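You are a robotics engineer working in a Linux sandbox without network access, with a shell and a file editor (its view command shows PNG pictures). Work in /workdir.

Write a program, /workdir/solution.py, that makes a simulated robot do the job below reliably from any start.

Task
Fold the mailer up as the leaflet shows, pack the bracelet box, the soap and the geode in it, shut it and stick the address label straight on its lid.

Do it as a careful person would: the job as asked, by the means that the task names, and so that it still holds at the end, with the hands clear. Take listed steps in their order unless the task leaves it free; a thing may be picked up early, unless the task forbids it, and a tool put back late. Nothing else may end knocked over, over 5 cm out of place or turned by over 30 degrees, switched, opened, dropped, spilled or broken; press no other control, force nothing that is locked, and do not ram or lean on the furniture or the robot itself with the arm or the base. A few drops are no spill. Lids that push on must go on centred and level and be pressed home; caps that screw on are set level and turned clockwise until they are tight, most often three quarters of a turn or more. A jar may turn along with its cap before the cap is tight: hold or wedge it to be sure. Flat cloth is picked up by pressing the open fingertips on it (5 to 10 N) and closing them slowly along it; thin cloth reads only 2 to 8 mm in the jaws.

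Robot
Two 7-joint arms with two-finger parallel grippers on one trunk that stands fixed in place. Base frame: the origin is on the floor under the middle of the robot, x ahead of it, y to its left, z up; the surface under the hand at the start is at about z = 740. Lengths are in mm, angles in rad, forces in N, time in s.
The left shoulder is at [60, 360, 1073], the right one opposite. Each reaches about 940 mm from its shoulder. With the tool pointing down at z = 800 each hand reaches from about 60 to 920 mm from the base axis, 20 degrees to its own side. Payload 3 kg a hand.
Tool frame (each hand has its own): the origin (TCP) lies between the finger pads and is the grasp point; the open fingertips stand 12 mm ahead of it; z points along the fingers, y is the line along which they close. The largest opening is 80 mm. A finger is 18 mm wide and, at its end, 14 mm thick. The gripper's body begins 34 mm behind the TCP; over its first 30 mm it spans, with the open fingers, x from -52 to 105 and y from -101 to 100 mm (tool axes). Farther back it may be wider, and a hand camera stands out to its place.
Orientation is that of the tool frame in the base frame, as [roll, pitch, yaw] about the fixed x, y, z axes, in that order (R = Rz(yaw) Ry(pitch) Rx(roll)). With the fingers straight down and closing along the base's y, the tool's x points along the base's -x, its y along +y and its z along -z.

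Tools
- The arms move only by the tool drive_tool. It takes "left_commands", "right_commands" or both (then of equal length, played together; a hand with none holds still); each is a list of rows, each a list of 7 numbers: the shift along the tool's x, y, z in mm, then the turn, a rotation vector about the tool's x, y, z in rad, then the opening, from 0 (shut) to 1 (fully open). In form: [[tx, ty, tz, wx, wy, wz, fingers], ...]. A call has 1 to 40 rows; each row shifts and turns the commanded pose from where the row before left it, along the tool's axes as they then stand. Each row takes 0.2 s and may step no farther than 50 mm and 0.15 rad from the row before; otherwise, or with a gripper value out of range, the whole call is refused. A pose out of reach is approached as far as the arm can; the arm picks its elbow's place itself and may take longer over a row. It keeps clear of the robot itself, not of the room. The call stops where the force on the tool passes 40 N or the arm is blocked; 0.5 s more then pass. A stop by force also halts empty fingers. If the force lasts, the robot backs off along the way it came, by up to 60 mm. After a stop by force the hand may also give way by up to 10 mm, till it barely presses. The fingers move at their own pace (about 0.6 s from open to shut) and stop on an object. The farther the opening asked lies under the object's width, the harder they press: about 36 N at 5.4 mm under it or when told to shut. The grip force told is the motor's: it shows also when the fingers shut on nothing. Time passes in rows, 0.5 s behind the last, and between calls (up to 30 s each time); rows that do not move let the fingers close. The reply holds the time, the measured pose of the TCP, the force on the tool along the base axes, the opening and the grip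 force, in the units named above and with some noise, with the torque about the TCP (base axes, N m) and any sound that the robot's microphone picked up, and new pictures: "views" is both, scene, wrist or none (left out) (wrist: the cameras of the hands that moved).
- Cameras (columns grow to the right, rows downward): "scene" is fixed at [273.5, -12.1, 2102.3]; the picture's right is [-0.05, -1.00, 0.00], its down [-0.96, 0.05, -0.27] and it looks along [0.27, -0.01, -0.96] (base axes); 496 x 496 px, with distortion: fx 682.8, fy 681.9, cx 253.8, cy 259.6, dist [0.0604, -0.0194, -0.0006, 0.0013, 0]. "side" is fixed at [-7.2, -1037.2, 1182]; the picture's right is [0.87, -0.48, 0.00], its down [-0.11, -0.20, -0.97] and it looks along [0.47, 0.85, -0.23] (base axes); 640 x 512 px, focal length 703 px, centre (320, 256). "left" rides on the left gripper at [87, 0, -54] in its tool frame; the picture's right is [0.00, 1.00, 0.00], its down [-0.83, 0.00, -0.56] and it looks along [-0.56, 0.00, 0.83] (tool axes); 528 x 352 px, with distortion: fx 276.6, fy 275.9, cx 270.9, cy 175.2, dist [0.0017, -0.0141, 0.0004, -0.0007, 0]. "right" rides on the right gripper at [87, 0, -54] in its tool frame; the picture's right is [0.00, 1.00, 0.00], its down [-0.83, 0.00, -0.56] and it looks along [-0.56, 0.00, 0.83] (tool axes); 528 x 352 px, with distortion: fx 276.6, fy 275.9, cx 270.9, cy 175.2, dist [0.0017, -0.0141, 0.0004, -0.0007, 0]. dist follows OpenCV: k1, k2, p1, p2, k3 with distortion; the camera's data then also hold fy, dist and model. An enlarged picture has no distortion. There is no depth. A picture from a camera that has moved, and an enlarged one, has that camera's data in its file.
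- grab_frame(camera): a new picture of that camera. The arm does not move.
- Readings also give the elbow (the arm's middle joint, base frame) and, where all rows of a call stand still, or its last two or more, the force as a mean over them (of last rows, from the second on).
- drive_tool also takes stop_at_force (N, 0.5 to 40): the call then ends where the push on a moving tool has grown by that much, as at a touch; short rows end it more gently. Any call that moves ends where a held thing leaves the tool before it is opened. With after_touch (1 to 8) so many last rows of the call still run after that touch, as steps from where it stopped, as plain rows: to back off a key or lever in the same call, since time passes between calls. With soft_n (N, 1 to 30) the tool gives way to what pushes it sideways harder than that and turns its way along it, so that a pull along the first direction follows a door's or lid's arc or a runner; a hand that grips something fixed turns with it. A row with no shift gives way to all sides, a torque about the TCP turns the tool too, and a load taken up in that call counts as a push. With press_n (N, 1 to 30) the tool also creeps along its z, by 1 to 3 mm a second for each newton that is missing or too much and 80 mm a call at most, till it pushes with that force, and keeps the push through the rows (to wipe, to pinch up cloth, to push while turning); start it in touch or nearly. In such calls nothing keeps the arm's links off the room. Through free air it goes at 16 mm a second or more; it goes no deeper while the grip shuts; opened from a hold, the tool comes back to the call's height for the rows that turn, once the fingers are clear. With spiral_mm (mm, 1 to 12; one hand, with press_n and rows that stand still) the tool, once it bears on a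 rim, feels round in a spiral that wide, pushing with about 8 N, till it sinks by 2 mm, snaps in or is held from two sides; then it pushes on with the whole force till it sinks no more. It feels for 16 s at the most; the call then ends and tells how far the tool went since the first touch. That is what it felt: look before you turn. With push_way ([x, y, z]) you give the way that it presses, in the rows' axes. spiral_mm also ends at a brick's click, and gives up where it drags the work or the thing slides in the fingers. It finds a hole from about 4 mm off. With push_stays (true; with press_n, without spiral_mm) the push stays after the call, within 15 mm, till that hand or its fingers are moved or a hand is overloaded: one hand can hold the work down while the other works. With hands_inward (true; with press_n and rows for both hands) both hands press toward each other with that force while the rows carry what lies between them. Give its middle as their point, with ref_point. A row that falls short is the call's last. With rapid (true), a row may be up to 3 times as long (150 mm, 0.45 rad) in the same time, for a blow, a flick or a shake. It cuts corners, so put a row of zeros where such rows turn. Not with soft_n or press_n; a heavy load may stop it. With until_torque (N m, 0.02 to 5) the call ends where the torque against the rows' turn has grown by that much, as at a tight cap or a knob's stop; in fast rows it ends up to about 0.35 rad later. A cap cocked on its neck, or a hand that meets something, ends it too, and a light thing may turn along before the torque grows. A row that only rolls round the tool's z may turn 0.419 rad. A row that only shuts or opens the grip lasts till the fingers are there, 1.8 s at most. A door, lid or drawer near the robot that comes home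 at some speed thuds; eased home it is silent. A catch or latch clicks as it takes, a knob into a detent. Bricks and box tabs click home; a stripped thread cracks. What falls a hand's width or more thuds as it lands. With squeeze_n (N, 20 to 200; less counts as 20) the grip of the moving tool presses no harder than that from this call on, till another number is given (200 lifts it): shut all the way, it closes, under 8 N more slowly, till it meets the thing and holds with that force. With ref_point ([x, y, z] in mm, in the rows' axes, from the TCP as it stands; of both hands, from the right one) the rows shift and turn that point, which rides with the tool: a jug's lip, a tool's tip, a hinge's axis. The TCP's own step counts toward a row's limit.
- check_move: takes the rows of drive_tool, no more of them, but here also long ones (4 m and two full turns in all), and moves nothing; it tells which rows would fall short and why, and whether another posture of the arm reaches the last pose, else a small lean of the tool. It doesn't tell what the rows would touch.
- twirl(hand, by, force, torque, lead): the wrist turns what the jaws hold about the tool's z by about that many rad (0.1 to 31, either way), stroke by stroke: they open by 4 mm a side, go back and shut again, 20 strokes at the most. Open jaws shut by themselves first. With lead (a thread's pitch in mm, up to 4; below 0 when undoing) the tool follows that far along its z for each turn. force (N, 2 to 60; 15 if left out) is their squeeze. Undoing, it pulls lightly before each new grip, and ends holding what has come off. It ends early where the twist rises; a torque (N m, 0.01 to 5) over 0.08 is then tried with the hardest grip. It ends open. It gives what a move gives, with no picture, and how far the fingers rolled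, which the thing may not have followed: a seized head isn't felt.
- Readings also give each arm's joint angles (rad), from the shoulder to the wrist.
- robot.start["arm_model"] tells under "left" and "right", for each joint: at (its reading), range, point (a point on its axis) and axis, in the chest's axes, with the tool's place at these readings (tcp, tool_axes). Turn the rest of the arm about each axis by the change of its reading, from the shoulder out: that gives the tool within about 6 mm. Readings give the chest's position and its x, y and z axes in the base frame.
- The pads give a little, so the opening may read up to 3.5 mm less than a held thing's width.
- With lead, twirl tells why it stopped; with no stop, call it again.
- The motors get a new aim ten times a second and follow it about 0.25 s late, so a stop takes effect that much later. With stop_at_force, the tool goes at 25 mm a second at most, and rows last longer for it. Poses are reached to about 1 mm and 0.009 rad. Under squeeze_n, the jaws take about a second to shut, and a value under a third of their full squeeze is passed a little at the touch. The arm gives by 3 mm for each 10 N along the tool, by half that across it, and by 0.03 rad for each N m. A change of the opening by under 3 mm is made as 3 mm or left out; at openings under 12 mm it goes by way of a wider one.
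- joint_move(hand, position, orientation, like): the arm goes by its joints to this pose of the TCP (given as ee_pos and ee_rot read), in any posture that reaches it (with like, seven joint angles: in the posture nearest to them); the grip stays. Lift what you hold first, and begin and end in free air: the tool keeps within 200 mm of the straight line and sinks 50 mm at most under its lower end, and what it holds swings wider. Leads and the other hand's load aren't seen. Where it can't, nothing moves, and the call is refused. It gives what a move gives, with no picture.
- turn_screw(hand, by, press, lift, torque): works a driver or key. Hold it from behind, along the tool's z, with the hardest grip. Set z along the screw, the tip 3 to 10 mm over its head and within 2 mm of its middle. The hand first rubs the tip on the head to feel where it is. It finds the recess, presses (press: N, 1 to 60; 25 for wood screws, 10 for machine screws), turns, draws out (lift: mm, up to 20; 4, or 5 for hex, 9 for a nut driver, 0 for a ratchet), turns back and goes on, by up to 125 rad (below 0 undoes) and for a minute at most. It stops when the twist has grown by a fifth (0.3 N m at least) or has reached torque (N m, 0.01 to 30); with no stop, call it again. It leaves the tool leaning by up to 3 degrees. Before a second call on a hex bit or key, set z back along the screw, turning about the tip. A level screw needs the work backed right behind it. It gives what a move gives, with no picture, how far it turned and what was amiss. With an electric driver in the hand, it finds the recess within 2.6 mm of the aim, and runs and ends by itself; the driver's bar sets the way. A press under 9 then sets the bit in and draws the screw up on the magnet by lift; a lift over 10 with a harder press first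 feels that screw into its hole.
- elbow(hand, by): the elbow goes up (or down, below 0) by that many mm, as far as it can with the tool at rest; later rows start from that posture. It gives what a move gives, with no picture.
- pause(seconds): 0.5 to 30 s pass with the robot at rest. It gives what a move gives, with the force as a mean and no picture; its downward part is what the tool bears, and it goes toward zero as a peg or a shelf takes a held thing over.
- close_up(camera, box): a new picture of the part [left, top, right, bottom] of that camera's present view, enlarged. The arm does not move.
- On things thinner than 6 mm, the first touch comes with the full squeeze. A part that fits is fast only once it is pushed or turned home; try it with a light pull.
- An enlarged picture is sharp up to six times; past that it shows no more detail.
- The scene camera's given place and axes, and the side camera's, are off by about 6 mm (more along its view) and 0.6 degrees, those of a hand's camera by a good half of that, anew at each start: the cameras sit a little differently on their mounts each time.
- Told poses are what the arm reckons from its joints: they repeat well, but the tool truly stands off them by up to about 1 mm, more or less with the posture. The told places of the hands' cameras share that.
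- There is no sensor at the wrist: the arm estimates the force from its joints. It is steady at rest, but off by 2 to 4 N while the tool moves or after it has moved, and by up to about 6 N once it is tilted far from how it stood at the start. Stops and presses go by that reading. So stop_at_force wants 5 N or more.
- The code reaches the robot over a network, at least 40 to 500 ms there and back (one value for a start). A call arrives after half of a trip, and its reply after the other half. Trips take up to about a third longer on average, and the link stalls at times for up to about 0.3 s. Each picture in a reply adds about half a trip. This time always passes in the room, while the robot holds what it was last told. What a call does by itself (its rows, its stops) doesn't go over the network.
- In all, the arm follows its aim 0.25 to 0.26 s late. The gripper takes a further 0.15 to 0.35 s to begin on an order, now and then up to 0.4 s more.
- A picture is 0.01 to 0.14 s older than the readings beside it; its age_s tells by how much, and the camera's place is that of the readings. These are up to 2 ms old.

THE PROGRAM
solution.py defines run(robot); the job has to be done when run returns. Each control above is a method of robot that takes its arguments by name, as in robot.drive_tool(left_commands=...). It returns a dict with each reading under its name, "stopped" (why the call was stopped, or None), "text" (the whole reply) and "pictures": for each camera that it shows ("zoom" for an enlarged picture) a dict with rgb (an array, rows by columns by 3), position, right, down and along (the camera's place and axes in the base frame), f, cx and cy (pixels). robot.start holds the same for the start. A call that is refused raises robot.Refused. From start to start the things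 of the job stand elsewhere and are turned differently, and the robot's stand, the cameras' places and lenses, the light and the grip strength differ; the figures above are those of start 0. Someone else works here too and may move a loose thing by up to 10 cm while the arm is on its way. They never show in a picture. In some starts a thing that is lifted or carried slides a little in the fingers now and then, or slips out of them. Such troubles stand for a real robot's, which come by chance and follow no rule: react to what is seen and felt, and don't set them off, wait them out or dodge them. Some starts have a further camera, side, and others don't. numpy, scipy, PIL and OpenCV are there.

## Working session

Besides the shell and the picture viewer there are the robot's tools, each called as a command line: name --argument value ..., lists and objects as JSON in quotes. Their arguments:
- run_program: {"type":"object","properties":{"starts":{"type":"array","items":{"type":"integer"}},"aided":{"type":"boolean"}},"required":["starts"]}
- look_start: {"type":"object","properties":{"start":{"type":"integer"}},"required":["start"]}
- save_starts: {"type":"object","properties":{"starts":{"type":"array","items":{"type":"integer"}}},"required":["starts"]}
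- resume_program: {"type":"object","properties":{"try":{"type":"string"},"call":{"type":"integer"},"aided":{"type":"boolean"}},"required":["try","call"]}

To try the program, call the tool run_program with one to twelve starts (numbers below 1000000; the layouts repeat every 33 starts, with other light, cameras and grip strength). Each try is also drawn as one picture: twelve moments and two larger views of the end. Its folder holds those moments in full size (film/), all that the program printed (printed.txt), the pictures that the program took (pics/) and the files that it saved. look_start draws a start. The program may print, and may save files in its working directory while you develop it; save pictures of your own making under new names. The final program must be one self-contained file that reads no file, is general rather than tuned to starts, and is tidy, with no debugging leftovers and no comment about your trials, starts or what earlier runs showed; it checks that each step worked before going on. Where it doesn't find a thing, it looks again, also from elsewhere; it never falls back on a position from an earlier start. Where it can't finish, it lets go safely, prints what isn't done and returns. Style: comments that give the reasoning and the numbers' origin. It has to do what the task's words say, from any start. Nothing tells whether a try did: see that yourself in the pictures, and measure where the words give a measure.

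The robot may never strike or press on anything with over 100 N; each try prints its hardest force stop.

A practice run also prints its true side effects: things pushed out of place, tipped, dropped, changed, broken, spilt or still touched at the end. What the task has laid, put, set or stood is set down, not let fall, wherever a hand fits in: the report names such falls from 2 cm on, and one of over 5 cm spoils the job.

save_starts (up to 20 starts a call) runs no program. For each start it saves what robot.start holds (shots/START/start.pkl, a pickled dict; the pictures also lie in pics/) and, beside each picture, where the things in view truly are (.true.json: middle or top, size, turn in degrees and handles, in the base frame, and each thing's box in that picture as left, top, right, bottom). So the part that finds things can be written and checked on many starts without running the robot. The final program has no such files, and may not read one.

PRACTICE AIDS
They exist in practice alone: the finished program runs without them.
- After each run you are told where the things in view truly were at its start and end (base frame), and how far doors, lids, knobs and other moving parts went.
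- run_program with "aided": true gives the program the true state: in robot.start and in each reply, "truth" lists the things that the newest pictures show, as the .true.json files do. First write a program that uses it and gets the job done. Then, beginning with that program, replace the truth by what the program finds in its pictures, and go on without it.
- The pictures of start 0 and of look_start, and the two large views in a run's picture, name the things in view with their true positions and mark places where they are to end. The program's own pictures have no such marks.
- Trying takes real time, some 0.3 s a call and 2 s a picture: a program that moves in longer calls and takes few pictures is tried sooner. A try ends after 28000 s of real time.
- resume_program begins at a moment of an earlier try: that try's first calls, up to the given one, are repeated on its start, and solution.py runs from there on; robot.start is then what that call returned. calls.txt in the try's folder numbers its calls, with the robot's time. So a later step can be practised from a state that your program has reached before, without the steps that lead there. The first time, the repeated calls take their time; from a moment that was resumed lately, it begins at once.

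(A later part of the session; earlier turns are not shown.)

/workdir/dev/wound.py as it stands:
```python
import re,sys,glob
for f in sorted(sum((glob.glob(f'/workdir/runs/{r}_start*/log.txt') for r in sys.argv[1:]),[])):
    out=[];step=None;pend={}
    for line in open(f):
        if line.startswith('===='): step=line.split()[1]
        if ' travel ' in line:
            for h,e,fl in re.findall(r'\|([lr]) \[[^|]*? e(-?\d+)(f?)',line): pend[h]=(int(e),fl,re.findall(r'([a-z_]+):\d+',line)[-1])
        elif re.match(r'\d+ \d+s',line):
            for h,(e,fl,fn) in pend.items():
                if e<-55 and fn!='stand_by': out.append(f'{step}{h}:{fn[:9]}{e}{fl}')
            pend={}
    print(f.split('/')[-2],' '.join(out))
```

run_program --starts '[18,17,12,6,4,9,14,7]' --aided true

```text
start 18: the program ran to its end; ended at 1409 s after 777 calls; force stops 0; side effects: none; picture: runs/102_start18/film.png
truly, at the start (base frame, mm): mailer middle [635.0, 41.0, 742.0], turned -174.0 degrees; bracelet box middle [666.0, 255.0, 749.0], turned -143.0 degrees; mailer inside top [635.0, 37.0, 743.0], turned -174.0 degrees; soap middle [494.0, 209.0, 749.0], turned -116.0 degrees; geode middle [771.0, 269.0, 749.0], turned 66.0 degrees; address label middle [558.0, -315.0, 815.0], turned -90.0 degrees; label feeder middle [618.0, -315.0, 777.0], turned -90.0 degrees; mailer right lid wing middle [548.0, -133.0, 742.0], turned to -0.0 degrees (shut 90.0, open 0.0); mailer tuck flap middle [658.0, -200.0, 741.0], turned to 0.0 degrees (shut 90.0, open 0.0); mailer lid middle [651.0, -122.0, 742.0], turned to 0.0 degrees (shut 90.0, open 0.0); mailer right back ear middle [530.0, -51.0, 742.0], turned to -0.0 degrees (shut 90.0, open 0.0); mailer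 back wall middle [643.0, -42.0, 742.0], turned to -0.0 degrees (shut 90.0, open 0.0); mailer left lid wing middle [754.0, -113.0, 742.0], turned to -0.0 degrees (shut 90.0, open 0.0); mailer right outer wall middle [513.0, 29.0, 742.0], turned to -0.0 degrees (shut 90.0, open 0.0); mailer right wall top middle [481.0, 26.0, 742.0], turned to -0.0 degrees (shut 90.0, open 0.0); mailer left back ear middle [756.0, -29.0, 742.0], turned to -0.0 degrees (shut 90.0, open 0.0)
truly, at the end (base frame, mm): mailer middle [535.0, 87.0, 741.0], turned -90.0 degrees; bracelet box middle [535.0, 130.0, 752.0], turned -90.0 degrees; mailer inside top [539.0, 87.0, 743.0], turned -90.0 degrees; soap middle [565.0, 65.0, 752.0], turned -179.0 degrees; geode middle [518.0, 61.0, 752.0], turned -8.0 degrees; address label middle [535.0, 74.0, 800.0], turned -88.0 degrees; mailer left wall top middle [535.0, 177.0, 799.0], turned to 90.5 degrees (shut 90.0, open 0.0); mailer right wall top middle [536.0, -3.0, 799.0], turned to 91.1 degrees (shut 90.0, open 0.0); mailer left lid wing middle [536.0, 169.0, 777.0], turned to 88.9 degrees (shut 90.0, open 0.0); mailer left front ear middle [504.0, 177.0, 769.0], turned to 89.5 degrees (shut 90.0, open 0.0); mailer right front ear middle [505.0, -3.0, 769.0], turned to 89.5 degrees (shut 90.0, open 0.0); mailer right lid wing middle [537.0, 5.0, 777.0], turned to 88.9 degrees (shut 90.0, open 0.0); mailer left outer wall middle [535.0, 181.0, 771.0], turned to 89.5 degrees (shut 90.0, open 0.0); mailer right outer wall middle [536.0, -7.0, 771.0], turned to 89.5 degrees (shut 90.0, open 0.0); mailer left inner wall middle [535.0, 173.0, 771.0], turned to 88.8 degrees (shut 90.0, open 0.0); mailer right inner wall middle [536.0, 1.0, 771.0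], turned to 88.2 degrees (shut 90.0, open 0.0)
truly, parts that move: mailer right lid wing turns from 90 (shut) to 0 (open) degrees: -0 at the start, -0 to 148.6 on the way, 88.9 at the end; mailer tuck flap turns from 90 (shut) to 0 (open) degrees: 0 at the start, 0 to 143.6 on the way, 88.1 at the end; mailer lid turns from 90 (shut) to 0 (open) degrees: 0 at the start, -41.6 to 91.5 on the way, 90.8 at the end; mailer right back ear turns from 90 (shut) to 0 (open) degrees: -0 at the start, -0 to 139.9 on the way, 89.5 at the end; mailer back wall turns from 90 (shut) to 0 (open) degrees: -0 at the start, -0 to 133.2 on the way, 91.1 at the end; mailer left lid wing turns from 90 (shut) to 0 (open) degrees: -0 at the start, -5.2 to 148.8 on the way, 88.9 at the end; mailer right outer wall turns from 90 (shut) to 0 (open) degrees: -0 at the start, -0 to 90.5 on the way, 89.5 at the end; mailer right wall top turns from 90 (shut) to 0 (open) degrees: -0 at the start, -0.3 to 98.9 on the way, 91.1 at the end
fold the right ears: a hand did not reach its place
ALL DONE
777 calls, 1408 s, real 1398 s

start 17: the program ran to its end; ended at 1353 s after 728 calls; force stops 0; side effects: none; picture: runs/102_start17/film.png
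truly, at the start (base frame, mm): mailer middle [602.0, 39.0, 741.0], turned -107.0 degrees; bracelet box middle [584.0, 470.0, 749.0], turned 92.0 degrees; mailer inside top [606.0, 38.0, 743.0], turned -107.0 degrees; soap middle [590.0, 311.0, 749.0], turned 177.0 degrees; geode middle [851.0, 270.0, 749.0], turned -89.0 degrees; address label middle [752.0, -299.0, 815.0], turned -84.0 degrees; mailer right front ear middle [490.0, -45.0, 741.0], turned to -0.0 degrees (shut 90.0, open 0.0); mailer right wall top middle [556.0, -109.0, 741.0], turned to 0.0 degrees (shut 90.0, open 0.0); mailer right outer wall middle [565.0, -78.0, 741.0], turned to -0.0 degrees (shut 90.0, open 0.0); mailer right inner wall middle [546.0, -139.0, 741.0], turned to 0.0 degrees (shut 90.0, open 0.0); mailer front wall middle [523.0, 64.0, 741.0], turned to 0.0 degrees (shut 90.0, open 0.0); mailer right back ear middle [646.0, -94.0, 741.0], turned to 0.0 degrees (shut 90.0, open 0.0); mailer left front ear middle [558.0, 172.0, 741.0], turned to -0.0 degrees (shut 90.0, open 0.0); mailer left inner wall middle [658.0, 217.0, 741.0], turned to 0.0 degrees (shut 90.0, open 0.0); candle cup middle [572.0, 656.0, 754.0], turned 90.0 degrees; mailer left wall top middle [648.0, 187.0, 741.0], turned to 0.0 degrees (shut 90.0, open 0.0)
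truly, at the end (base frame, mm): mailer middle [587.0, 31.0, 741.0], turned -90.0 degrees; bracelet box middle [588.0, 75.0, 752.0], turned 90.0 degrees; mailer inside top [591.0, 31.0, 743.0], turned -90.0 degrees; soap middle [616.0, 12.0, 752.0], turned -180.0 degrees; geode middle [569.0, 7.0, 752.0], turned 168.0 degrees; address label middle [586.0, 19.0, 799.0], turned -88.0 degrees; mailer right wall top middle [587.0, -59.0, 799.0], turned to 90.8 degrees (shut 90.0, open 0.0); mailer left wall top middle [586.0, 122.0, 800.0], turned to 89.2 degrees (shut 90.0, open 0.0); mailer right front ear middle [556.0, -59.0, 769.0], turned to 89.5 degrees (shut 90.0, open 0.0); mailer right lid wing middle [588.0, -51.0, 776.0], turned to 88.9 degrees (shut 90.0, open 0.0); mailer right outer wall middle [587.0, -62.0, 771.0], turned to 89.5 degrees (shut 90.0, open 0.0); mailer left front ear middle [556.0, 121.0, 769.0], turned to 89.5 degrees (shut 90.0, open 0.0); mailer left lid wing middle [587.0, 114.0, 776.0], turned to 88.9 degrees (shut 90.0, open 0.0); mailer left outer wall middle [586.0, 125.0, 771.0], turned to 89.5 degrees (shut 90.0, open 0.0); mailer right inner wall middle [587.0, -55.0, 771.0], turned to 88.5 degrees (shut 90.0, open 0.0); mailer left inner wall middle [586.0, 118.0, 771.0], turned to 90.1 degrees (shut 90.0, open 0.0)
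truly, parts that move: mailer right front ear turns from 90 (shut) to 0 (open) degrees: -0 at the start, -5.9 to 141.9 on the way, 89.5 at the end; mailer right wall top turns from 90 (shut) to 0 (open) degrees: 0 at the start, -0.3 to 99 on the way, 90.8 at the end; mailer right outer wall turns from 90 (shut) to 0 (open) degrees: -0 at the start, -0.3 to 90.4 on the way, 89.5 at the end; mailer right inner wall turns from 90 (shut) to 0 (open) degrees: 0 at the start, 0 to 108.7 on the way, 88.5 at the end; mailer front wall turns from 90 (shut) to 0 (open) degrees: 0 at the start, 0 to 137.6 on the way, 89.4 at the end; mailer right back ear turns from 90 (shut) to 0 (open) degrees: 0 at the start, 0 to 142.2 on the way, 89.5 at the end; mailer left front ear turns from 90 (shut) to 0 (open) degrees: -0 at the start, -5.9 to 142.3 on the way, 89.5 at the end; mailer left inner wall turns from 90 (shut) to 0 (open) degrees: 0 at the start, 0 to 106.9 on the way, 90.1 at the end
clear the ground: the geode is not in the jaws
ALL DONE
728 calls, 1352 s, real 1355 s

start 12: the program ran to its end; ended at 1499 s after 765 calls; force stops 2, the hardest at 40 N; side effects: none; picture: runs/102_start12/film.png
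truly, at the start (base frame, mm): mailer middle [523.0, -6.0, 742.0], turned -117.0 degrees; bracelet box middle [411.0, 269.0, 749.0], turned -81.0 degrees; mailer inside top [526.0, -8.0, 743.0], turned -117.0 degrees; soap middle [521.0, 308.0, 749.0], turned -27.0 degrees; geode middle [655.0, 153.0, 752.0], turned -61.0 degrees; address label middle [597.0, -401.0, 815.0], turned -81.0 degrees; mailer right back ear middle [544.0, -144.0, 741.0], turned to 0.0 degrees (shut 90.0, open 0.0); mailer left inner wall middle [607.0, 160.0, 742.0], turned to 0.0 degrees (shut 90.0, open 0.0); mailer right lid wing middle [623.0, -173.0, 741.0], turned to 0.0 degrees (shut 90.0, open 0.0); mailer left front ear middle [501.0, 132.0, 742.0], turned to -0.0 degrees (shut 90.0, open 0.0); red candle middle [519.0, 554.0, 774.0], turned -90.0 degrees; mailer right outer wall middle [467.0, -115.0, 742.0], turned to -0.0 degrees (shut 90.0, open 0.0); mailer back wall middle [597.0, -44.0, 741.0], turned to 0.0 degrees (shut 90.0, open 0.0); mailer left wall top middle [592.0, 132.0, 742.0], turned to -0.0 degrees (shut 90.0, open 0.0); mailer right wall top middle [453.0, -144.0, 742.0], turned to -0.0 degrees (shut 90.0, open 0.0); mailer lid middle [669.0, -80.0, 741.0], turned to -0.0 degrees (shut 90.0, open 0.0)
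truly, at the end (base frame, mm): mailer middle [517.0, 42.0, 741.0], turned -91.0 degrees; bracelet box middle [518.0, 84.0, 752.0], turned -91.0 degrees; mailer inside top [521.0, 42.0, 743.0], turned -91.0 degrees; soap middle [546.0, 21.0, 752.0], turned 180.0 degrees; geode middle [498.0, 19.0, 752.0], turned 171.0 degrees; address label middle [518.0, 31.0, 799.0], turned -89.0 degrees; mailer right wall top middle [517.0, -48.0, 799.0], turned to 92.4 degrees (shut 90.0, open 0.0); mailer left wall top middle [518.0, 132.0, 800.0], turned to 89.5 degrees (shut 90.0, open 0.0); mailer left front ear middle [488.0, 132.0, 769.0], turned to 89.5 degrees (shut 90.0, open 0.0); mailer right front ear middle [486.0, -48.0, 769.0], turned to 89.5 degrees (shut 90.0, open 0.0); mailer right lid wing middle [517.0, -40.0, 776.0], turned to 89.3 degrees (shut 90.0, open 0.0); mailer left lid wing middle [519.0, 124.0, 776.0], turned to 88.9 degrees (shut 90.0, open 0.0); mailer right outer wall middle [516.0, -52.0, 771.0], turned to 89.5 degrees (shut 90.0, open 0.0); mailer left outer wall middle [518.0, 136.0, 771.0], turned to 89.5 degrees (shut 90.0, open 0.0); mailer left inner wall middle [518.0, 128.0, 771.0], turned to 89.8 degrees (shut 90.0, open 0.0); mailer right inner wall middle [517.0, -44.0, 771.0], turned to 86.9 degrees (shut 90.0, open 0.0)
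truly, parts that move: mailer right back ear turns from 90 (shut) to 0 (open) degrees: 0 at the start, 0 to 139.6 on the way, 89.5 at the end; mailer left inner wall turns from 90 (shut) to 0 (open) degrees: 0 at the start, 0 to 105.3 on the way, 89.8 at the end; mailer right lid wing turns from 90 (shut) to 0 (open) degrees: 0 at the start, 0 to 152 on the way, 89.3 at the end; mailer left front ear turns from 90 (shut) to 0 (open) degrees: -0 at the start, -7.1 to 142.6 on the way, 89.5 at the end; mailer right outer wall turns from 90 (shut) to 0 (open) degrees: -0 at the start, -0.1 to 90.5 on the way, 89.5 at the end; mailer back wall turns from 90 (shut) to 0 (open) degrees: 0 at the start, 0 to 130.7 on the way, 91.1 at the end; mailer left wall top turns from 90 (shut) to 0 (open) degrees: -0 at the start, -0.5 to 98.1 on the way, 89.5 at the end; mailer right wall top turns from 90 (shut) to 0 (open) degrees: -0 at the start, -0.4 to 99.1 on the way, 92.4 at the end
clear the ground: the thing slipped out of the fingers
roll the left wall: not right yet
ALL DONE
765 calls, 1497 s, real 1479 s

start 6: the program ran to its end; ended at 1230 s after 711 calls; force stops 1, the hardest at 40 N; side effects: none; picture: runs/102_start6/film.png
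truly, at the start (base frame, mm): mailer middle [565.0, 2.0, 741.0], turned -112.0 degrees; bracelet box middle [594.0, 269.0, 749.0], turned 32.0 degrees; mailer inside top [568.0, 1.0, 743.0], turned -112.0 degrees; soap middle [520.0, 485.0, 749.0], turned -167.0 degrees; geode middle [437.0, 333.0, 749.0], turned -65.0 degrees; address label middle [523.0, -281.0, 815.0], turned -91.0 degrees; mailer right outer wall middle [519.0, -111.0, 741.0], turned to -0.0 degrees (shut 90.0, open 0.0); mailer right wall top middle [507.0, -141.0, 741.0], turned to 0.0 degrees (shut 90.0, open 0.0); mailer right inner wall middle [495.0, -171.0, 741.0], turned to 0.0 degrees (shut 90.0, open 0.0); mailer left front ear middle [532.0, 138.0, 741.0], turned to -0.0 degrees (shut 90.0, open 0.0); mailer right back ear middle [598.0, -134.0, 741.0], turned to 0.0 degrees (shut 90.0, open 0.0); mailer right front ear middle [446.0, -72.0, 741.0], turned to -0.0 degrees (shut 90.0, open 0.0); label feeder middle [583.0, -283.0, 777.0], turned -91.0 degrees; mailer left inner wall middle [635.0, 175.0, 741.0], turned to 0.0 degrees (shut 90.0, open 0.0); mailer back wall middle [642.0, -29.0, 741.0], turned to -0.0 degrees (shut 90.0, open 0.0); mailer front wall middle [488.0, 33.0, 741.0], turned to 0.0 degrees (shut 90.0, open 0.0)
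truly, at the end (base frame, mm): mailer middle [536.0, 114.0, 741.0], turned -90.0 degrees; bracelet box middle [538.0, 155.0, 752.0], turned 90.0 degrees; mailer inside top [540.0, 114.0, 743.0], turned -90.0 degrees; soap middle [565.0, 92.0, 752.0], turned -179.0 degrees; geode middle [517.0, 88.0, 752.0], turned 179.0 degrees; address label middle [537.0, 101.0, 799.0], turned -90.0 degrees; mailer left wall top middle [536.0, 204.0, 799.0], turned to 93.3 degrees (shut 90.0, open 0.0); mailer right wall top middle [537.0, 24.0, 800.0], turned to 88.2 degrees (shut 90.0, open 0.0); mailer left front ear middle [506.0, 204.0, 769.0], turned to 89.5 degrees (shut 90.0, open 0.0); mailer left lid wing middle [537.0, 197.0, 776.0], turned to 88.9 degrees (shut 90.0, open 0.0); mailer left outer wall middle [536.0, 208.0, 771.0], turned to 89.5 degrees (shut 90.0, open 0.0); mailer right front ear middle [506.0, 24.0, 769.0], turned to 89.5 degrees (shut 90.0, open 0.0); mailer right lid wing middle [538.0, 32.0, 776.0], turned to 88.9 degrees (shut 90.0, open 0.0); mailer right outer wall middle [537.0, 21.0, 771.0], turned to 89.5 degrees (shut 90.0, open 0.0); mailer left inner wall middle [536.0, 201.0, 771.0], turned to 86.0 degrees (shut 90.0, open 0.0); mailer right inner wall middle [537.0, 28.0, 771.0], turned to 91.1 degrees (shut 90.0, open 0.0)
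truly, parts that move: mailer right outer wall turns from 90 (shut) to 0 (open) degrees: -0 at the start, -0 to 90.4 on the way, 89.5 at the end; mailer right wall top turns from 90 (shut) to 0 (open) degrees: 0 at the start, -0.3 to 99.2 on the way, 88.2 at the end; mailer right inner wall turns from 90 (shut) to 0 (open) degrees: 0 at the start, 0 to 110.3 on the way, 91.1 at the end; mailer left front ear turns from 90 (shut) to 0 (open) degrees: -0 at the start, -4.2 to 141.2 on the way, 89.5 at the end; mailer right back ear turns from 90 (shut) to 0 (open) degrees: 0 at the start, 0 to 139.6 on the way, 89.5 at the end; mailer right front ear turns from 90 (shut) to 0 (open) degrees: -0 at the start, -4.2 to 142.9 on the way, 89.5 at the end; mailer left inner wall turns from 90 (shut) to 0 (open) degrees: 0 at the start, 0 to 107.6 on the way, 86 at the end; mailer back wall turns from 90 (shut) to 0 (open) degrees: -0 at the start, -0 to 133.8 on the way, 91.1 at the end
ALL DONE
711 calls, 1230 s, real 1276 s

start 4: the program ran to its end; ended at 1460 s after 763 calls; force stops 1, the hardest at 40 N; side effects: none; picture: runs/102_start4/film.png
truly, at the start (base frame, mm): mailer middle [425.0, 66.0, 742.0], turned -63.0 degrees; bracelet box middle [429.0, 374.0, 749.0], turned -98.0 degrees; mailer inside top [429.0, 68.0, 743.0], turned -63.0 degrees; soap middle [588.0, 177.0, 752.0], turned -74.0 degrees; geode middle [702.0, 224.0, 749.0], turned 25.0 degrees; address label middle [394.0, -357.0, 815.0], turned -80.0 degrees; mailer right inner wall middle [511.0, -99.0, 742.0], turned to -0.0 degrees (shut 90.0, open 0.0); mailer right wall top middle [497.0, -71.0, 742.0], turned to -0.0 degrees (shut 90.0, open 0.0); mailer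 right outer wall middle [482.0, -43.0, 742.0], turned to -0.0 degrees (shut 90.0, open 0.0); mailer right back ear middle [550.0, 3.0, 741.0], turned to 0.0 degrees (shut 90.0, open 0.0); leaflet middle [810.0, -45.0, 873.0], turned -85.0 degrees; mailer right front ear middle [405.0, -72.0, 742.0], turned to -0.0 degrees (shut 90.0, open 0.0); mailer right lid wing middle [619.0, 51.0, 741.0], turned to 0.0 degrees (shut 90.0, open 0.0); label feeder middle [453.0, -347.0, 777.0], turned -80.0 degrees; mailer back wall middle [499.0, 104.0, 741.0], turned to -0.0 degrees (shut 90.0, open 0.0); mailer left lid wing middle [524.0, 234.0, 741.0], turned to 0.0 degrees (shut 90.0, open 0.0)
truly, at the end (base frame, mm): mailer middle [499.0, 80.0, 741.0], turned -90.0 degrees; bracelet box middle [498.0, 122.0, 752.0], turned -90.0 degrees; mailer inside top [503.0, 80.0, 743.0], turned -90.0 degrees; soap middle [528.0, 60.0, 752.0], turned -180.0 degrees; geode middle [483.0, 56.0, 752.0], turned 23.0 degrees; address label middle [500.0, 68.0, 799.0], turned -89.0 degrees; mailer right wall top middle [499.0, -10.0, 800.0], turned to 89.2 degrees (shut 90.0, open 0.0); mailer left wall top middle [499.0, 170.0, 799.0], turned to 93.0 degrees (shut 90.0, open 0.0); mailer right front ear middle [469.0, -10.0, 769.0], turned to 89.5 degrees (shut 90.0, open 0.0); mailer left front ear middle [468.0, 170.0, 769.0], turned to 89.5 degrees (shut 90.0, open 0.0); mailer right lid wing middle [500.0, -3.0, 776.0], turned to 88.9 degrees (shut 90.0, open 0.0); mailer left lid wing middle [499.0, 162.0, 776.0], turned to 88.9 degrees (shut 90.0, open 0.0); mailer right outer wall middle [499.0, -14.0, 771.0], turned to 89.5 degrees (shut 90.0, open 0.0); mailer left outer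 wall middle [499.0, 173.0, 771.0], turned to 89.5 degrees (shut 90.0, open 0.0); mailer right inner wall middle [499.0, -7.0, 771.0], turned to 90.1 degrees (shut 90.0, open 0.0); mailer left inner wall middle [499.0, 166.0, 771.0], turned to 86.3 degrees (shut 90.0, open 0.0)
truly, parts that move: mailer right inner wall turns from 90 (shut) to 0 (open) degrees: -0 at the start, -0 to 110.3 on the way, 90.1 at the end; mailer right wall top turns from 90 (shut) to 0 (open) degrees: -0 at the start, -0.3 to 99 on the way, 89.2 at the end; mailer right outer wall turns from 90 (shut) to 0 (open) degrees: -0 at the start, -0 to 90.5 on the way, 89.5 at the end; mailer right back ear turns from 90 (shut) to 0 (open) degrees: 0 at the start, 0 to 140 on the way, 89.5 at the end; mailer right front ear turns from 90 (shut) to 0 (open) degrees: -0 at the start, -7.4 to 142 on the way, 89.5 at the end; mailer right lid wing turns from 90 (shut) to 0 (open) degrees: 0 at the start, 0 to 150.8 on the way, 88.9 at the end; mailer back wall turns from 90 (shut) to 0 (open) degrees: -0 at the start, -0 to 133.1 on the way, 91.1 at the end; mailer left lid wing turns from 90 (shut) to 0 (open) degrees: 0 at the start, -5.1 to 150.2 on the way, 88.9 at the end
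pack the geode: the thing slipped out of the fingers
pack the geode: the geode slipped out of the fingers
ALL DONE
763 calls, 1458 s, real 1434 s

start 9: the program ran to its end; ended at 1384 s after 747 calls; force stops 0; side effects: none; picture: runs/102_start9/film.png
truly, at the start (base frame, mm): mailer middle [606.0, 107.0, 741.0], turned -63.0 degrees; bracelet box middle [515.0, 383.0, 749.0], turned -169.0 degrees; mailer inside top [610.0, 109.0, 743.0], turned -63.0 degrees; soap middle [705.0, 388.0, 749.0], turned -77.0 degrees; geode middle [608.0, 436.0, 749.0], turned -6.0 degrees; address label middle [578.0, -220.0, 815.0], turned -81.0 degrees; mailer right outer wall middle [662.0, -2.0, 741.0], turned to -0.0 degrees (shut 90.0, open 0.0); mailer right front ear middle [585.0, -31.0, 741.0], turned to -0.0 degrees (shut 90.0, open 0.0); mailer right wall top middle [677.0, -31.0, 741.0], turned to 0.0 degrees (shut 90.0, open 0.0); mailer right inner wall middle [691.0, -60.0, 741.0], turned to 0.0 degrees (shut 90.0, open 0.0); mailer right back ear middle [731.0, 43.0, 741.0], turned to 0.0 degrees (shut 90.0, open 0.0); mailer front wall middle [533.0, 69.0, 741.0], turned to 0.0 degrees (shut 90.0, open 0.0); label feeder middle [637.0, -211.0, 777.0], turned -81.0 degrees; mailer back wall middle [681.0, 145.0, 741.0], turned to -0.0 degrees (shut 90.0, open 0.0); mailer left inner wall middle [522.0, 273.0, 741.0], turned to 0.0 degrees (shut 90.0, open 0.0); mailer right lid wing middle [800.0, 90.0, 741.0], turned to 0.0 degrees (shut 90.0, open 0.0)
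truly, at the end (base frame, mm): mailer middle [538.0, 182.0, 741.0], turned -91.0 degrees; bracelet box middle [538.0, 226.0, 752.0], turned -92.0 degrees; mailer inside top [542.0, 182.0, 743.0], turned -91.0 degrees; soap middle [565.0, 160.0, 752.0], turned 178.0 degrees; geode middle [518.0, 158.0, 752.0], turned -1.0 degrees; address label middle [541.0, 170.0, 799.0], turned -90.0 degrees; mailer right wall top middle [536.0, 92.0, 800.0], turned to 89.0 degrees (shut 90.0, open 0.0); mailer left wall top middle [540.0, 273.0, 799.0], turned to 92.3 degrees (shut 90.0, open 0.0); mailer left front ear middle [509.0, 273.0, 769.0], turned to 89.5 degrees (shut 90.0, open 0.0); mailer left lid wing middle [541.0, 265.0, 776.0], turned to 88.9 degrees (shut 90.0, open 0.0); mailer right front ear middle [506.0, 93.0, 769.0], turned to 89.5 degrees (shut 90.0, open 0.0); mailer right lid wing middle [537.0, 100.0, 776.0], turned to 88.9 degrees (shut 90.0, open 0.0); mailer left outer wall middle [540.0, 276.0, 771.0], turned to 89.5 degrees (shut 90.0, open 0.0); mailer right outer wall middle [536.0, 89.0, 771.0], turned to 89.5 degrees (shut 90.0, open 0.0); mailer right inner wall middle [536.0, 96.0, 771.0], turned to 90.3 degrees (shut 90.0, open 0.0); mailer left inner wall middle [540.0, 269.0, 771.0], turned to 87.0 degrees (shut 90.0, open 0.0)
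truly, parts that move: mailer right outer wall turns from 90 (shut) to 0 (open) degrees: -0 at the start, -0.1 to 90.4 on the way, 89.5 at the end; mailer right front ear turns from 90 (shut) to 0 (open) degrees: -0 at the start, -3.5 to 141.9 on the way, 89.5 at the end; mailer right wall top turns from 90 (shut) to 0 (open) degrees: 0 at the start, -0.3 to 98.3 on the way, 89 at the end; mailer right inner wall turns from 90 (shut) to 0 (open) degrees: 0 at the start, 0 to 108.9 on the way, 90.3 at the end; mailer right back ear turns from 90 (shut) to 0 (open) degrees: 0 at the start, -1.6 to 141 on the way, 89.5 at the end; mailer front wall turns from 90 (shut) to 0 (open) degrees: 0 at the start, 0 to 136.4 on the way, 89.4 at the end; mailer back wall turns from 90 (shut) to 0 (open) degrees: -0 at the start, -0 to 135.2 on the way, 91.1 at the end; mailer left inner wall turns from 90 (shut) to 0 (open) degrees: 0 at the start, 0 to 106.6 on the way, 87 at the end
clear the ground: the thing slipped out of the fingers
ALL DONE
747 calls, 1383 s, real 1362 s

start 14: the program ran to its end; ended at 1394 s after 770 calls; force stops 1, the hardest at 40 N; side effects: none; picture: runs/102_start14/film.png
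truly, at the start (base frame, mm): mailer middle [532.0, 33.0, 741.0], turned -125.0 degrees; bracelet box middle [426.0, 318.0, 749.0], turned -32.0 degrees; mailer inside top [535.0, 31.0, 743.0], turned -125.0 degrees; soap middle [699.0, 266.0, 749.0], turned 179.0 degrees; geode middle [547.0, 364.0, 749.0], turned -111.0 degrees; address label middle [412.0, -292.0, 815.0], turned -77.0 degrees; mailer right back ear middle [533.0, -106.0, 741.0], turned to 0.0 degrees (shut 90.0, open 0.0); mailer right outer wall middle [461.0, -67.0, 741.0], turned to -0.0 degrees (shut 90.0, open 0.0); mailer right wall top middle [442.0, -93.0, 741.0], turned to 0.0 degrees (shut 90.0, open 0.0); mailer right inner wall middle [424.0, -119.0, 741.0], turned to 0.0 degrees (shut 90.0, open 0.0); mailer back wall middle [600.0, -15.0, 741.0], turned to -0.0 degrees (shut 90.0, open 0.0); mailer right lid wing middle [607.0, -146.0, 741.0], turned to 0.0 degrees (shut 90.0, open 0.0); mailer right front ear middle [400.0, -12.0, 741.0], turned to -0.0 degrees (shut 90.0, open 0.0); label feeder middle [470.0, -278.0, 777.0], turned -77.0 degrees; mailer lid middle [666.0, -62.0, 741.0], turned to -0.0 degrees (shut 90.0, open 0.0); mailer left front ear middle [531.0, 173.0, 741.0], turned to -0.0 degrees (shut 90.0, open 0.0)
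truly, at the end (base frame, mm): mailer middle [530.0, 113.0, 741.0], turned -90.0 degrees; bracelet box middle [530.0, 155.0, 752.0], turned -90.0 degrees; mailer inside top [534.0, 113.0, 743.0], turned -90.0 degrees; soap middle [558.0, 91.0, 752.0], turned 179.0 degrees; geode middle [510.0, 87.0, 752.0], turned -174.0 degrees; address label middle [531.0, 100.0, 799.0], turned -89.0 degrees; mailer right wall top middle [530.0, 23.0, 800.0], turned to 87.8 degrees (shut 90.0, open 0.0); mailer left wall top middle [531.0, 204.0, 799.0], turned to 92.7 degrees (shut 90.0, open 0.0); mailer left front ear middle [501.0, 204.0, 769.0], turned to 89.5 degrees (shut 90.0, open 0.0); mailer right front ear middle [499.0, 24.0, 769.0], turned to 89.5 degrees (shut 90.0, open 0.0); mailer left lid wing middle [532.0, 196.0, 776.0], turned to 89.0 degrees (shut 90.0, open 0.0); mailer right lid wing middle [531.0, 31.0, 776.0], turned to 88.9 degrees (shut 90.0, open 0.0); mailer left outer wall middle [531.0, 207.0, 771.0], turned to 89.5 degrees (shut 90.0, open 0.0); mailer right outer wall middle [530.0, 20.0, 771.0], turned to 89.5 degrees (shut 90.0, open 0.0); mailer right inner wall middle [530.0, 27.0, 771.0], turned to 91.5 degrees (shut 90.0, open 0.0); mailer left inner wall middle [531.0, 200.0, 771.0], turned to 86.6 degrees (shut 90.0, open 0.0)
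truly, parts that move: mailer right back ear turns from 90 (shut) to 0 (open) degrees: 0 at the start, 0 to 140 on the way, 89.5 at the end; mailer right outer wall turns from 90 (shut) to 0 (open) degrees: -0 at the start, -0.1 to 90.4 on the way, 89.5 at the end; mailer right wall top turns from 90 (shut) to 0 (open) degrees: 0 at the start, -0.3 to 98.1 on the way, 87.8 at the end; mailer right inner wall turns from 90 (shut) to 0 (open) degrees: 0 at the start, 0 to 110.9 on the way, 91.5 at the end; mailer back wall turns from 90 (shut) to 0 (open) degrees: -0 at the start, -0 to 132.9 on the way, 91.1 at the end; mailer right lid wing turns from 90 (shut) to 0 (open) degrees: 0 at the start, 0 to 148.3 on the way, 88.9 at the end; mailer right front ear turns from 90 (shut) to 0 (open) degrees: -0 at the start, -5.7 to 142.6 on the way, 89.5 at the end; mailer lid turns from 90 (shut) to 0 (open) degrees: -0 at the start, -43 to 91.5 on the way, 91.4 at the end
clear the ground: the geode is not in the jaws
ALL DONE
770 calls, 1393 s, real 1412 s

start 7: the program ran to its end; ended at 1285 s after 744 calls; force stops 0; side effects: none; picture: runs/102_start7/film.png
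truly, at the start (base frame, mm): mailer middle [502.0, -34.0, 741.0], turned -98.0 degrees; bracelet box middle [523.0, 309.0, 749.0], turned 108.0 degrees; mailer inside top [506.0, -35.0, 743.0], turned -98.0 degrees; soap middle [631.0, 192.0, 749.0], turned 11.0 degrees; geode middle [740.0, 96.0, 749.0], turned 101.0 degrees; address label middle [480.0, -433.0, 815.0], turned -118.0 degrees; mailer right back ear middle [568.0, -158.0, 741.0], turned to 0.0 degrees (shut 90.0, open 0.0); mailer right lid wing middle [652.0, -159.0, 741.0], turned to 0.0 degrees (shut 90.0, open 0.0); mailer left inner wall middle [527.0, 151.0, 741.0], turned to 0.0 degrees (shut 90.0, open 0.0); mailer left back ear middle [598.0, 67.0, 741.0], turned to 0.0 degrees (shut 90.0, open 0.0); mailer left wall top middle [523.0, 119.0, 741.0], turned to 0.0 degrees (shut 90.0, open 0.0); mailer left lid wing middle [680.0, 46.0, 741.0], turned to 0.0 degrees (shut 90.0, open 0.0); mailer right outer wall middle [486.0, -156.0, 741.0], turned to -0.0 degrees (shut 90.0, open 0.0); mailer right wall top middle [481.0, -188.0, 741.0], turned to 0.0 degrees (shut 90.0, open 0.0); mailer right inner wall middle [477.0, -219.0, 741.0], turned to 0.0 degrees (shut 90.0, open 0.0); mailer left outer wall middle [519.0, 87.0, 741.0], turned to -0.0 degrees (shut 90.0, open 0.0)
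truly, at the end (base frame, mm): mailer middle [547.0, 6.0, 741.0], turned -89.0 degrees; bracelet box middle [547.0, 47.0, 752.0], turned 90.0 degrees; mailer inside top [551.0, 6.0, 743.0], turned -89.0 degrees; soap middle [576.0, -17.0, 752.0], turned 0.0 degrees; geode middle [530.0, -19.0, 752.0], turned 13.0 degrees; address label middle [548.0, -7.0, 799.0], turned -90.0 degrees; mailer left wall top middle [546.0, 96.0, 799.0], turned to 93.0 degrees (shut 90.0, open 0.0); mailer right wall top middle [548.0, -85.0, 800.0], turned to 88.3 degrees (shut 90.0, open 0.0); mailer left front ear middle [515.0, 95.0, 769.0], turned to 89.5 degrees (shut 90.0, open 0.0); mailer left lid wing middle [547.0, 88.0, 776.0], turned to 88.9 degrees (shut 90.0, open 0.0); mailer left outer wall middle [546.0, 99.0, 771.0], turned to 89.5 degrees (shut 90.0, open 0.0); mailer right front ear middle [517.0, -85.0, 769.0], turned to 89.5 degrees (shut 90.0, open 0.0); mailer right lid wing middle [549.0, -77.0, 776.0], turned to 88.9 degrees (shut 90.0, open 0.0); mailer right outer wall middle [548.0, -88.0, 771.0], turned to 89.5 degrees (shut 90.0, open 0.0); mailer left inner wall middle [546.0, 92.0, 771.0], turned to 86.3 degrees (shut 90.0, open 0.0); mailer right inner wall middle [548.0, -81.0, 771.0], turned to 91.0 degrees (shut 90.0, open 0.0)
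truly, parts that move: mailer right back ear turns from 90 (shut) to 0 (open) degrees: 0 at the start, 0 to 139.3 on the way, 89.5 at the end; mailer right lid wing turns from 90 (shut) to 0 (open) degrees: 0 at the start, 0 to 146.7 on the way, 88.9 at the end; mailer left inner wall turns from 90 (shut) to 0 (open) degrees: 0 at the start, 0 to 108.4 on the way, 86.3 at the end; mailer left back ear turns from 90 (shut) to 0 (open) degrees: 0 at the start, 0 to 139.1 on the way, 89.5 at the end; mailer left wall top turns from 90 (shut) to 0 (open) degrees: 0 at the start, -0.4 to 99.1 on the way, 93 at the end; mailer left lid wing turns from 90 (shut) to 0 (open) degrees: 0 at the start, -5.1 to 150.6 on the way, 88.9 at the end; mailer right outer wall turns from 90 (shut) to 0 (open) degrees: -0 at the start, -0 to 90.4 on the way, 89.5 at the end; mailer right wall top turns from 90 (shut) to 0 (open) degrees: 0 at the start, -0.4 to 98.6 on the way, 88.3 at the end
ALL DONE
744 calls, 1285 s, real 1301 s
```

```bash
cd /workdir; python3 dev/wound.py 102; for s in 12 6 4 14 18; do echo == $s; grep -n -i "stop\|force" runs/102_start$s/log.txt | grep -vi "stop_at" | cut -c1-220 | head -8; done; cat dev/lg.sh dev/after.sh
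```

```text
102_start12 
102_start14 7r:turn_fron-120 13r:move_box-154
102_start17 13r:move_box-68
102_start18 7l:hold-102f 7r:turn_fron-85 13r:move_box-123
102_start4 7r:turn_fron-116 13r:move_box-158
102_start6 7r:turn_fron-115 13r:move_box-156
102_start7 7l:hold-86f 13r:move_box-77
102_start9 7r:turn_fron-111 13r:move_box-143
== 12
63:67 122s clear_ground:1510>park:1495 travel 40 |l [703.3 248.7 806.2] F[ 0  0 -1] o31.6 e82 STOP stopped in row 27 (left hand): the held thing left the tool; the commanded pose is now the
375:399 822s roll_side:1867 move 1 |r [493.8 -56.7 772.1] F[ 0 -2  4] o9.0 STOP stopped in row 1 (left hand): the force on the tool passed its limit at 40 N (the readings
459:486 973s roll_side:1871 land 10 |l [501.6 128.7 766.8] F[0 0 1] o9.6 e11 STOP stopped in row 10 (left hand): the force on the tool passed its limit at 40 N (the reading
== 6
348:369 674s roll_side:1867 move 1 |r [469.  109.8 772.1] F[ 0 -1  3] o9.1 STOP stopped in row 1 (left hand): the force on the tool passed its limit at 40 N (the readings
== 4
41:41 56s clear_ground:1510>park:1496>put:1478 move 8 |l [566.9 539.4 766.5] F[ 0 -1 -3] o54.1 e14 STOP stopped in row 8 (left hand): the force on the tool changed by as much as was asked; the c
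365:388 779s roll_side:1867 move 1 |r [462.6  97.7 771.8] F[ 2 -2  1] o9.2 STOP stopped in row 1 (left hand): the force on the tool passed its limit at 40 N (the readings
520:552 1068s pack:1532>take:1468 move 5 |l [652.3 359.3 801.5] F[-1  2  0] o49.7 STOP stopped in row 5 (left hand): the held thing left the tool; the commanded pose is now the 
== 14
397:420 786s roll_side:1867 move 1 |r [462.5 110.  771.7] F[ 0 -1  1] o9.2 STOP stopped in row 1 (left hand): the force on the tool passed its limit at 40 N (the readings
641:671 1232s shut_lid:1979 move 15 |l [488.7 114.3 826.2] F[-2 -1  3] o30.3 e-138 STOP stopped in row 15 (left hand): the held thing left the tool; the commanded pose is now the
== 18
#!/bin/bash
# lg.sh RUN[_startS] [STEP...]: summary of a run's log, or all calls of some steps
f=$(ls -d /workdir/runs/${1/\//_start}* | head -1)/log.txt; [[ $1 == */* ]] && f=/workdir/runs/${1/\//_start}/log.txt; shift
if [ -z "$1" ]; then grep -E "^====|LOOK|TROUBLE|RESULT False|STOP|SURVEY|heard|out of reach" $f | sed -E 's/np.float64//g; s/the force on the tool passed its limit//; s/ +/ /g; s/ \(from call ([0-9]+), ([0-9]+) s.*/ @\1 \2s/; s/lbe=90 lfe=90 //; s/rbe=90 rfe=90 //; s/lo=90 lt=93[^ ]* li=87[^ ]* //; s/ro=90 rt=93[^ ]* ri=87[^ ]* //; s/F=90 B=90 //; s/\[[0-9.]+s /[/' | cut -c1-${W:-230}
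else for s in "$@"; do awk -v s="$s" '/^====/{p=($2==s)} p' $f | grep -v -E "grab_frame|close_up|CHECK|stand_by" | sed -E 's/ +/ /g; s/\[ /[/g; s/^([0-9]+) [0-9]+s [a-z_]+:/\1 /; s/>[a-z_]+:/>/g; s/ o80.0//g; s/([0-9]{3})\.[0-9]? /\1 /g' | cut -c1-${W:-200}; done; fi
#!/bin/bash
# after.sh RUN/START STEP [lines] : log from the first trouble of a step on
awk -v s="==== $2 " 'index($0,s)==1{f=1} f&&/TROUBLE|RESULT False/{g=1} g{print}' /workdir/runs/${1/\//_start}/log.txt | grep -v "grab_frame\|close_up\|joint_move\|stand_by" | sed -E 's/[a-z_]+:([0-9]+)/\1/g; s/<lambda>:[0-9]+>//g; s/the force on the tool.*//; s/  +/ /g; s/\[ /[/g' | cut -c1-${W:-150} | head -n ${3:-40}
```

```bash
cd /workdir && dev/after.sh 102/18 7 30 | cut -c1-200
```

```text
 TROUBLE a hand did not reach its place
303 571s 2124 withdraw pause |l [475.3 308.6 754.6] F[0 -1 35] o79.7 e-142f |r [455.7 40.2 808.7] F[-2 2 0] o29.7 e-62
304 572s 2124 withdraw 1 |r [455.8 40.7 809.2] F[-3 1 -1] o69.7
305 573s 2124 withdraw 11 |r [455.8 40.6 809.2] F[-3 1 -1] o69.7 e-64 right hand out of reach, approached as far as the arm can: row 1 (row 1: the arm
314 586s 2124 withdraw 11 |l [475.3 309.1 808.5] F[-2 -1 -1] o79.7 e-93f
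315 589s 2124 withdraw 12 |r [452.5 40.4 862.3] F[-3 0 0] o69.7 e162
 LOOK x=476 y=132 yaw=-90 F=80 B=66 L=-17 T=18 rbe=86(+4.8) rfe=85 [0.4s 0.99]
332 616s 1715>1711>1591 travel 13 |l [476.6 309.2 782.9] F[-1 -1 -2] o79.7 e94
333 617s 1715>1711>1592 land 3 |l [476.7 310.1 759.1] F[-2 -2 -1] o79.7
334 620s 1715>1711>1592 land 12 |l [476.3 310.6 755.1] F[-3 1 36] o79.7 e98
335 622s 1720>1601>1598 move 4 |l [476.6 310.9 755.8] F[-2 -2 0] o79.7
336 623s 1720>1602 move 3 |l [476.7 310.4 781.2] F[-1 -1 0] o79.7
 RESULT True
==== 8 fold the left ears (from call 336, 623 s, real 583 s)
338 626s 1715>1711>1591 travel 11 |r [476.8 -46.4 783.4] F[-1 0 0] o79.7 e53
339 627s 1715>1711>1592 land 3 |r [476. -45.9 759.5] F[-1 1 0] o79.7
340 630s 1715>1711>1592 land 12 |r [475.8 -46.5 755.4] F[-4 -2 27] o79.7 e56
342 639s 1718>1727 travel 40 |l [560.2 322.9 813.1] F[-2 -2 -2] o0.0 e260
343 641s 1718>1727 travel 4 |l [570.1 293.1 778.7] F[-2 -2 -1] o0.0
344 642s 1718>1728 move 3 |l [568.9 266.1 780. ] F[-1 -2 0] o0.0
345 647s 1718>1730 move 22 |l [495.1 204. 778.1] F[-2 -1 -1] o0.0 e44
346 653s 1718>1731 pause pause |l [495. 204.2 777.9] F[-2 -1 0] o0.0 e44 |r [475.8 -46.5 755.4] F[-4 -2 27] o79.7 e56
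347 655s 1718>1733 move 10 |l [506.5 257. 791.3] F[-2 -2 -3] o0.0 e195
348 658s 1718>1734 move 8 |l [506.2 297.2 851. ] F[-2 -2 -1] o0.0 e185
 LOOK x=476 y=130 yaw=-90 F=80 B=65 L=-18 T=19 lbe=84 rbe=86(+4.8) rfe=87(+3.9) [0.4s 0.99]
359 678s 1718>1740 travel 32 |l [417.5 258.5 825.7] F[-1 -1 -1] o71.8 e-30f
360 680s 1718>1741 move 5 |l [418.9 259. 785.8] F[-1 -1 -1] o71.8
361 683s 1718>1742 grip 1 |l [418.6 258.8 786.3] F[-4 -1 -2] o2.7
362 689s 1718>1746 move 27 |l [441.6 192.1 788.8] F[-2 7 4] o2.4 e-95f
363 695s 1718>1747 pause pause |l [441.5 192. 788.9] F[-2 8 4] o2.4 e-94f |r [476.1 -46.5 755.4] F[-3 -2 27] o79.7 e56
```

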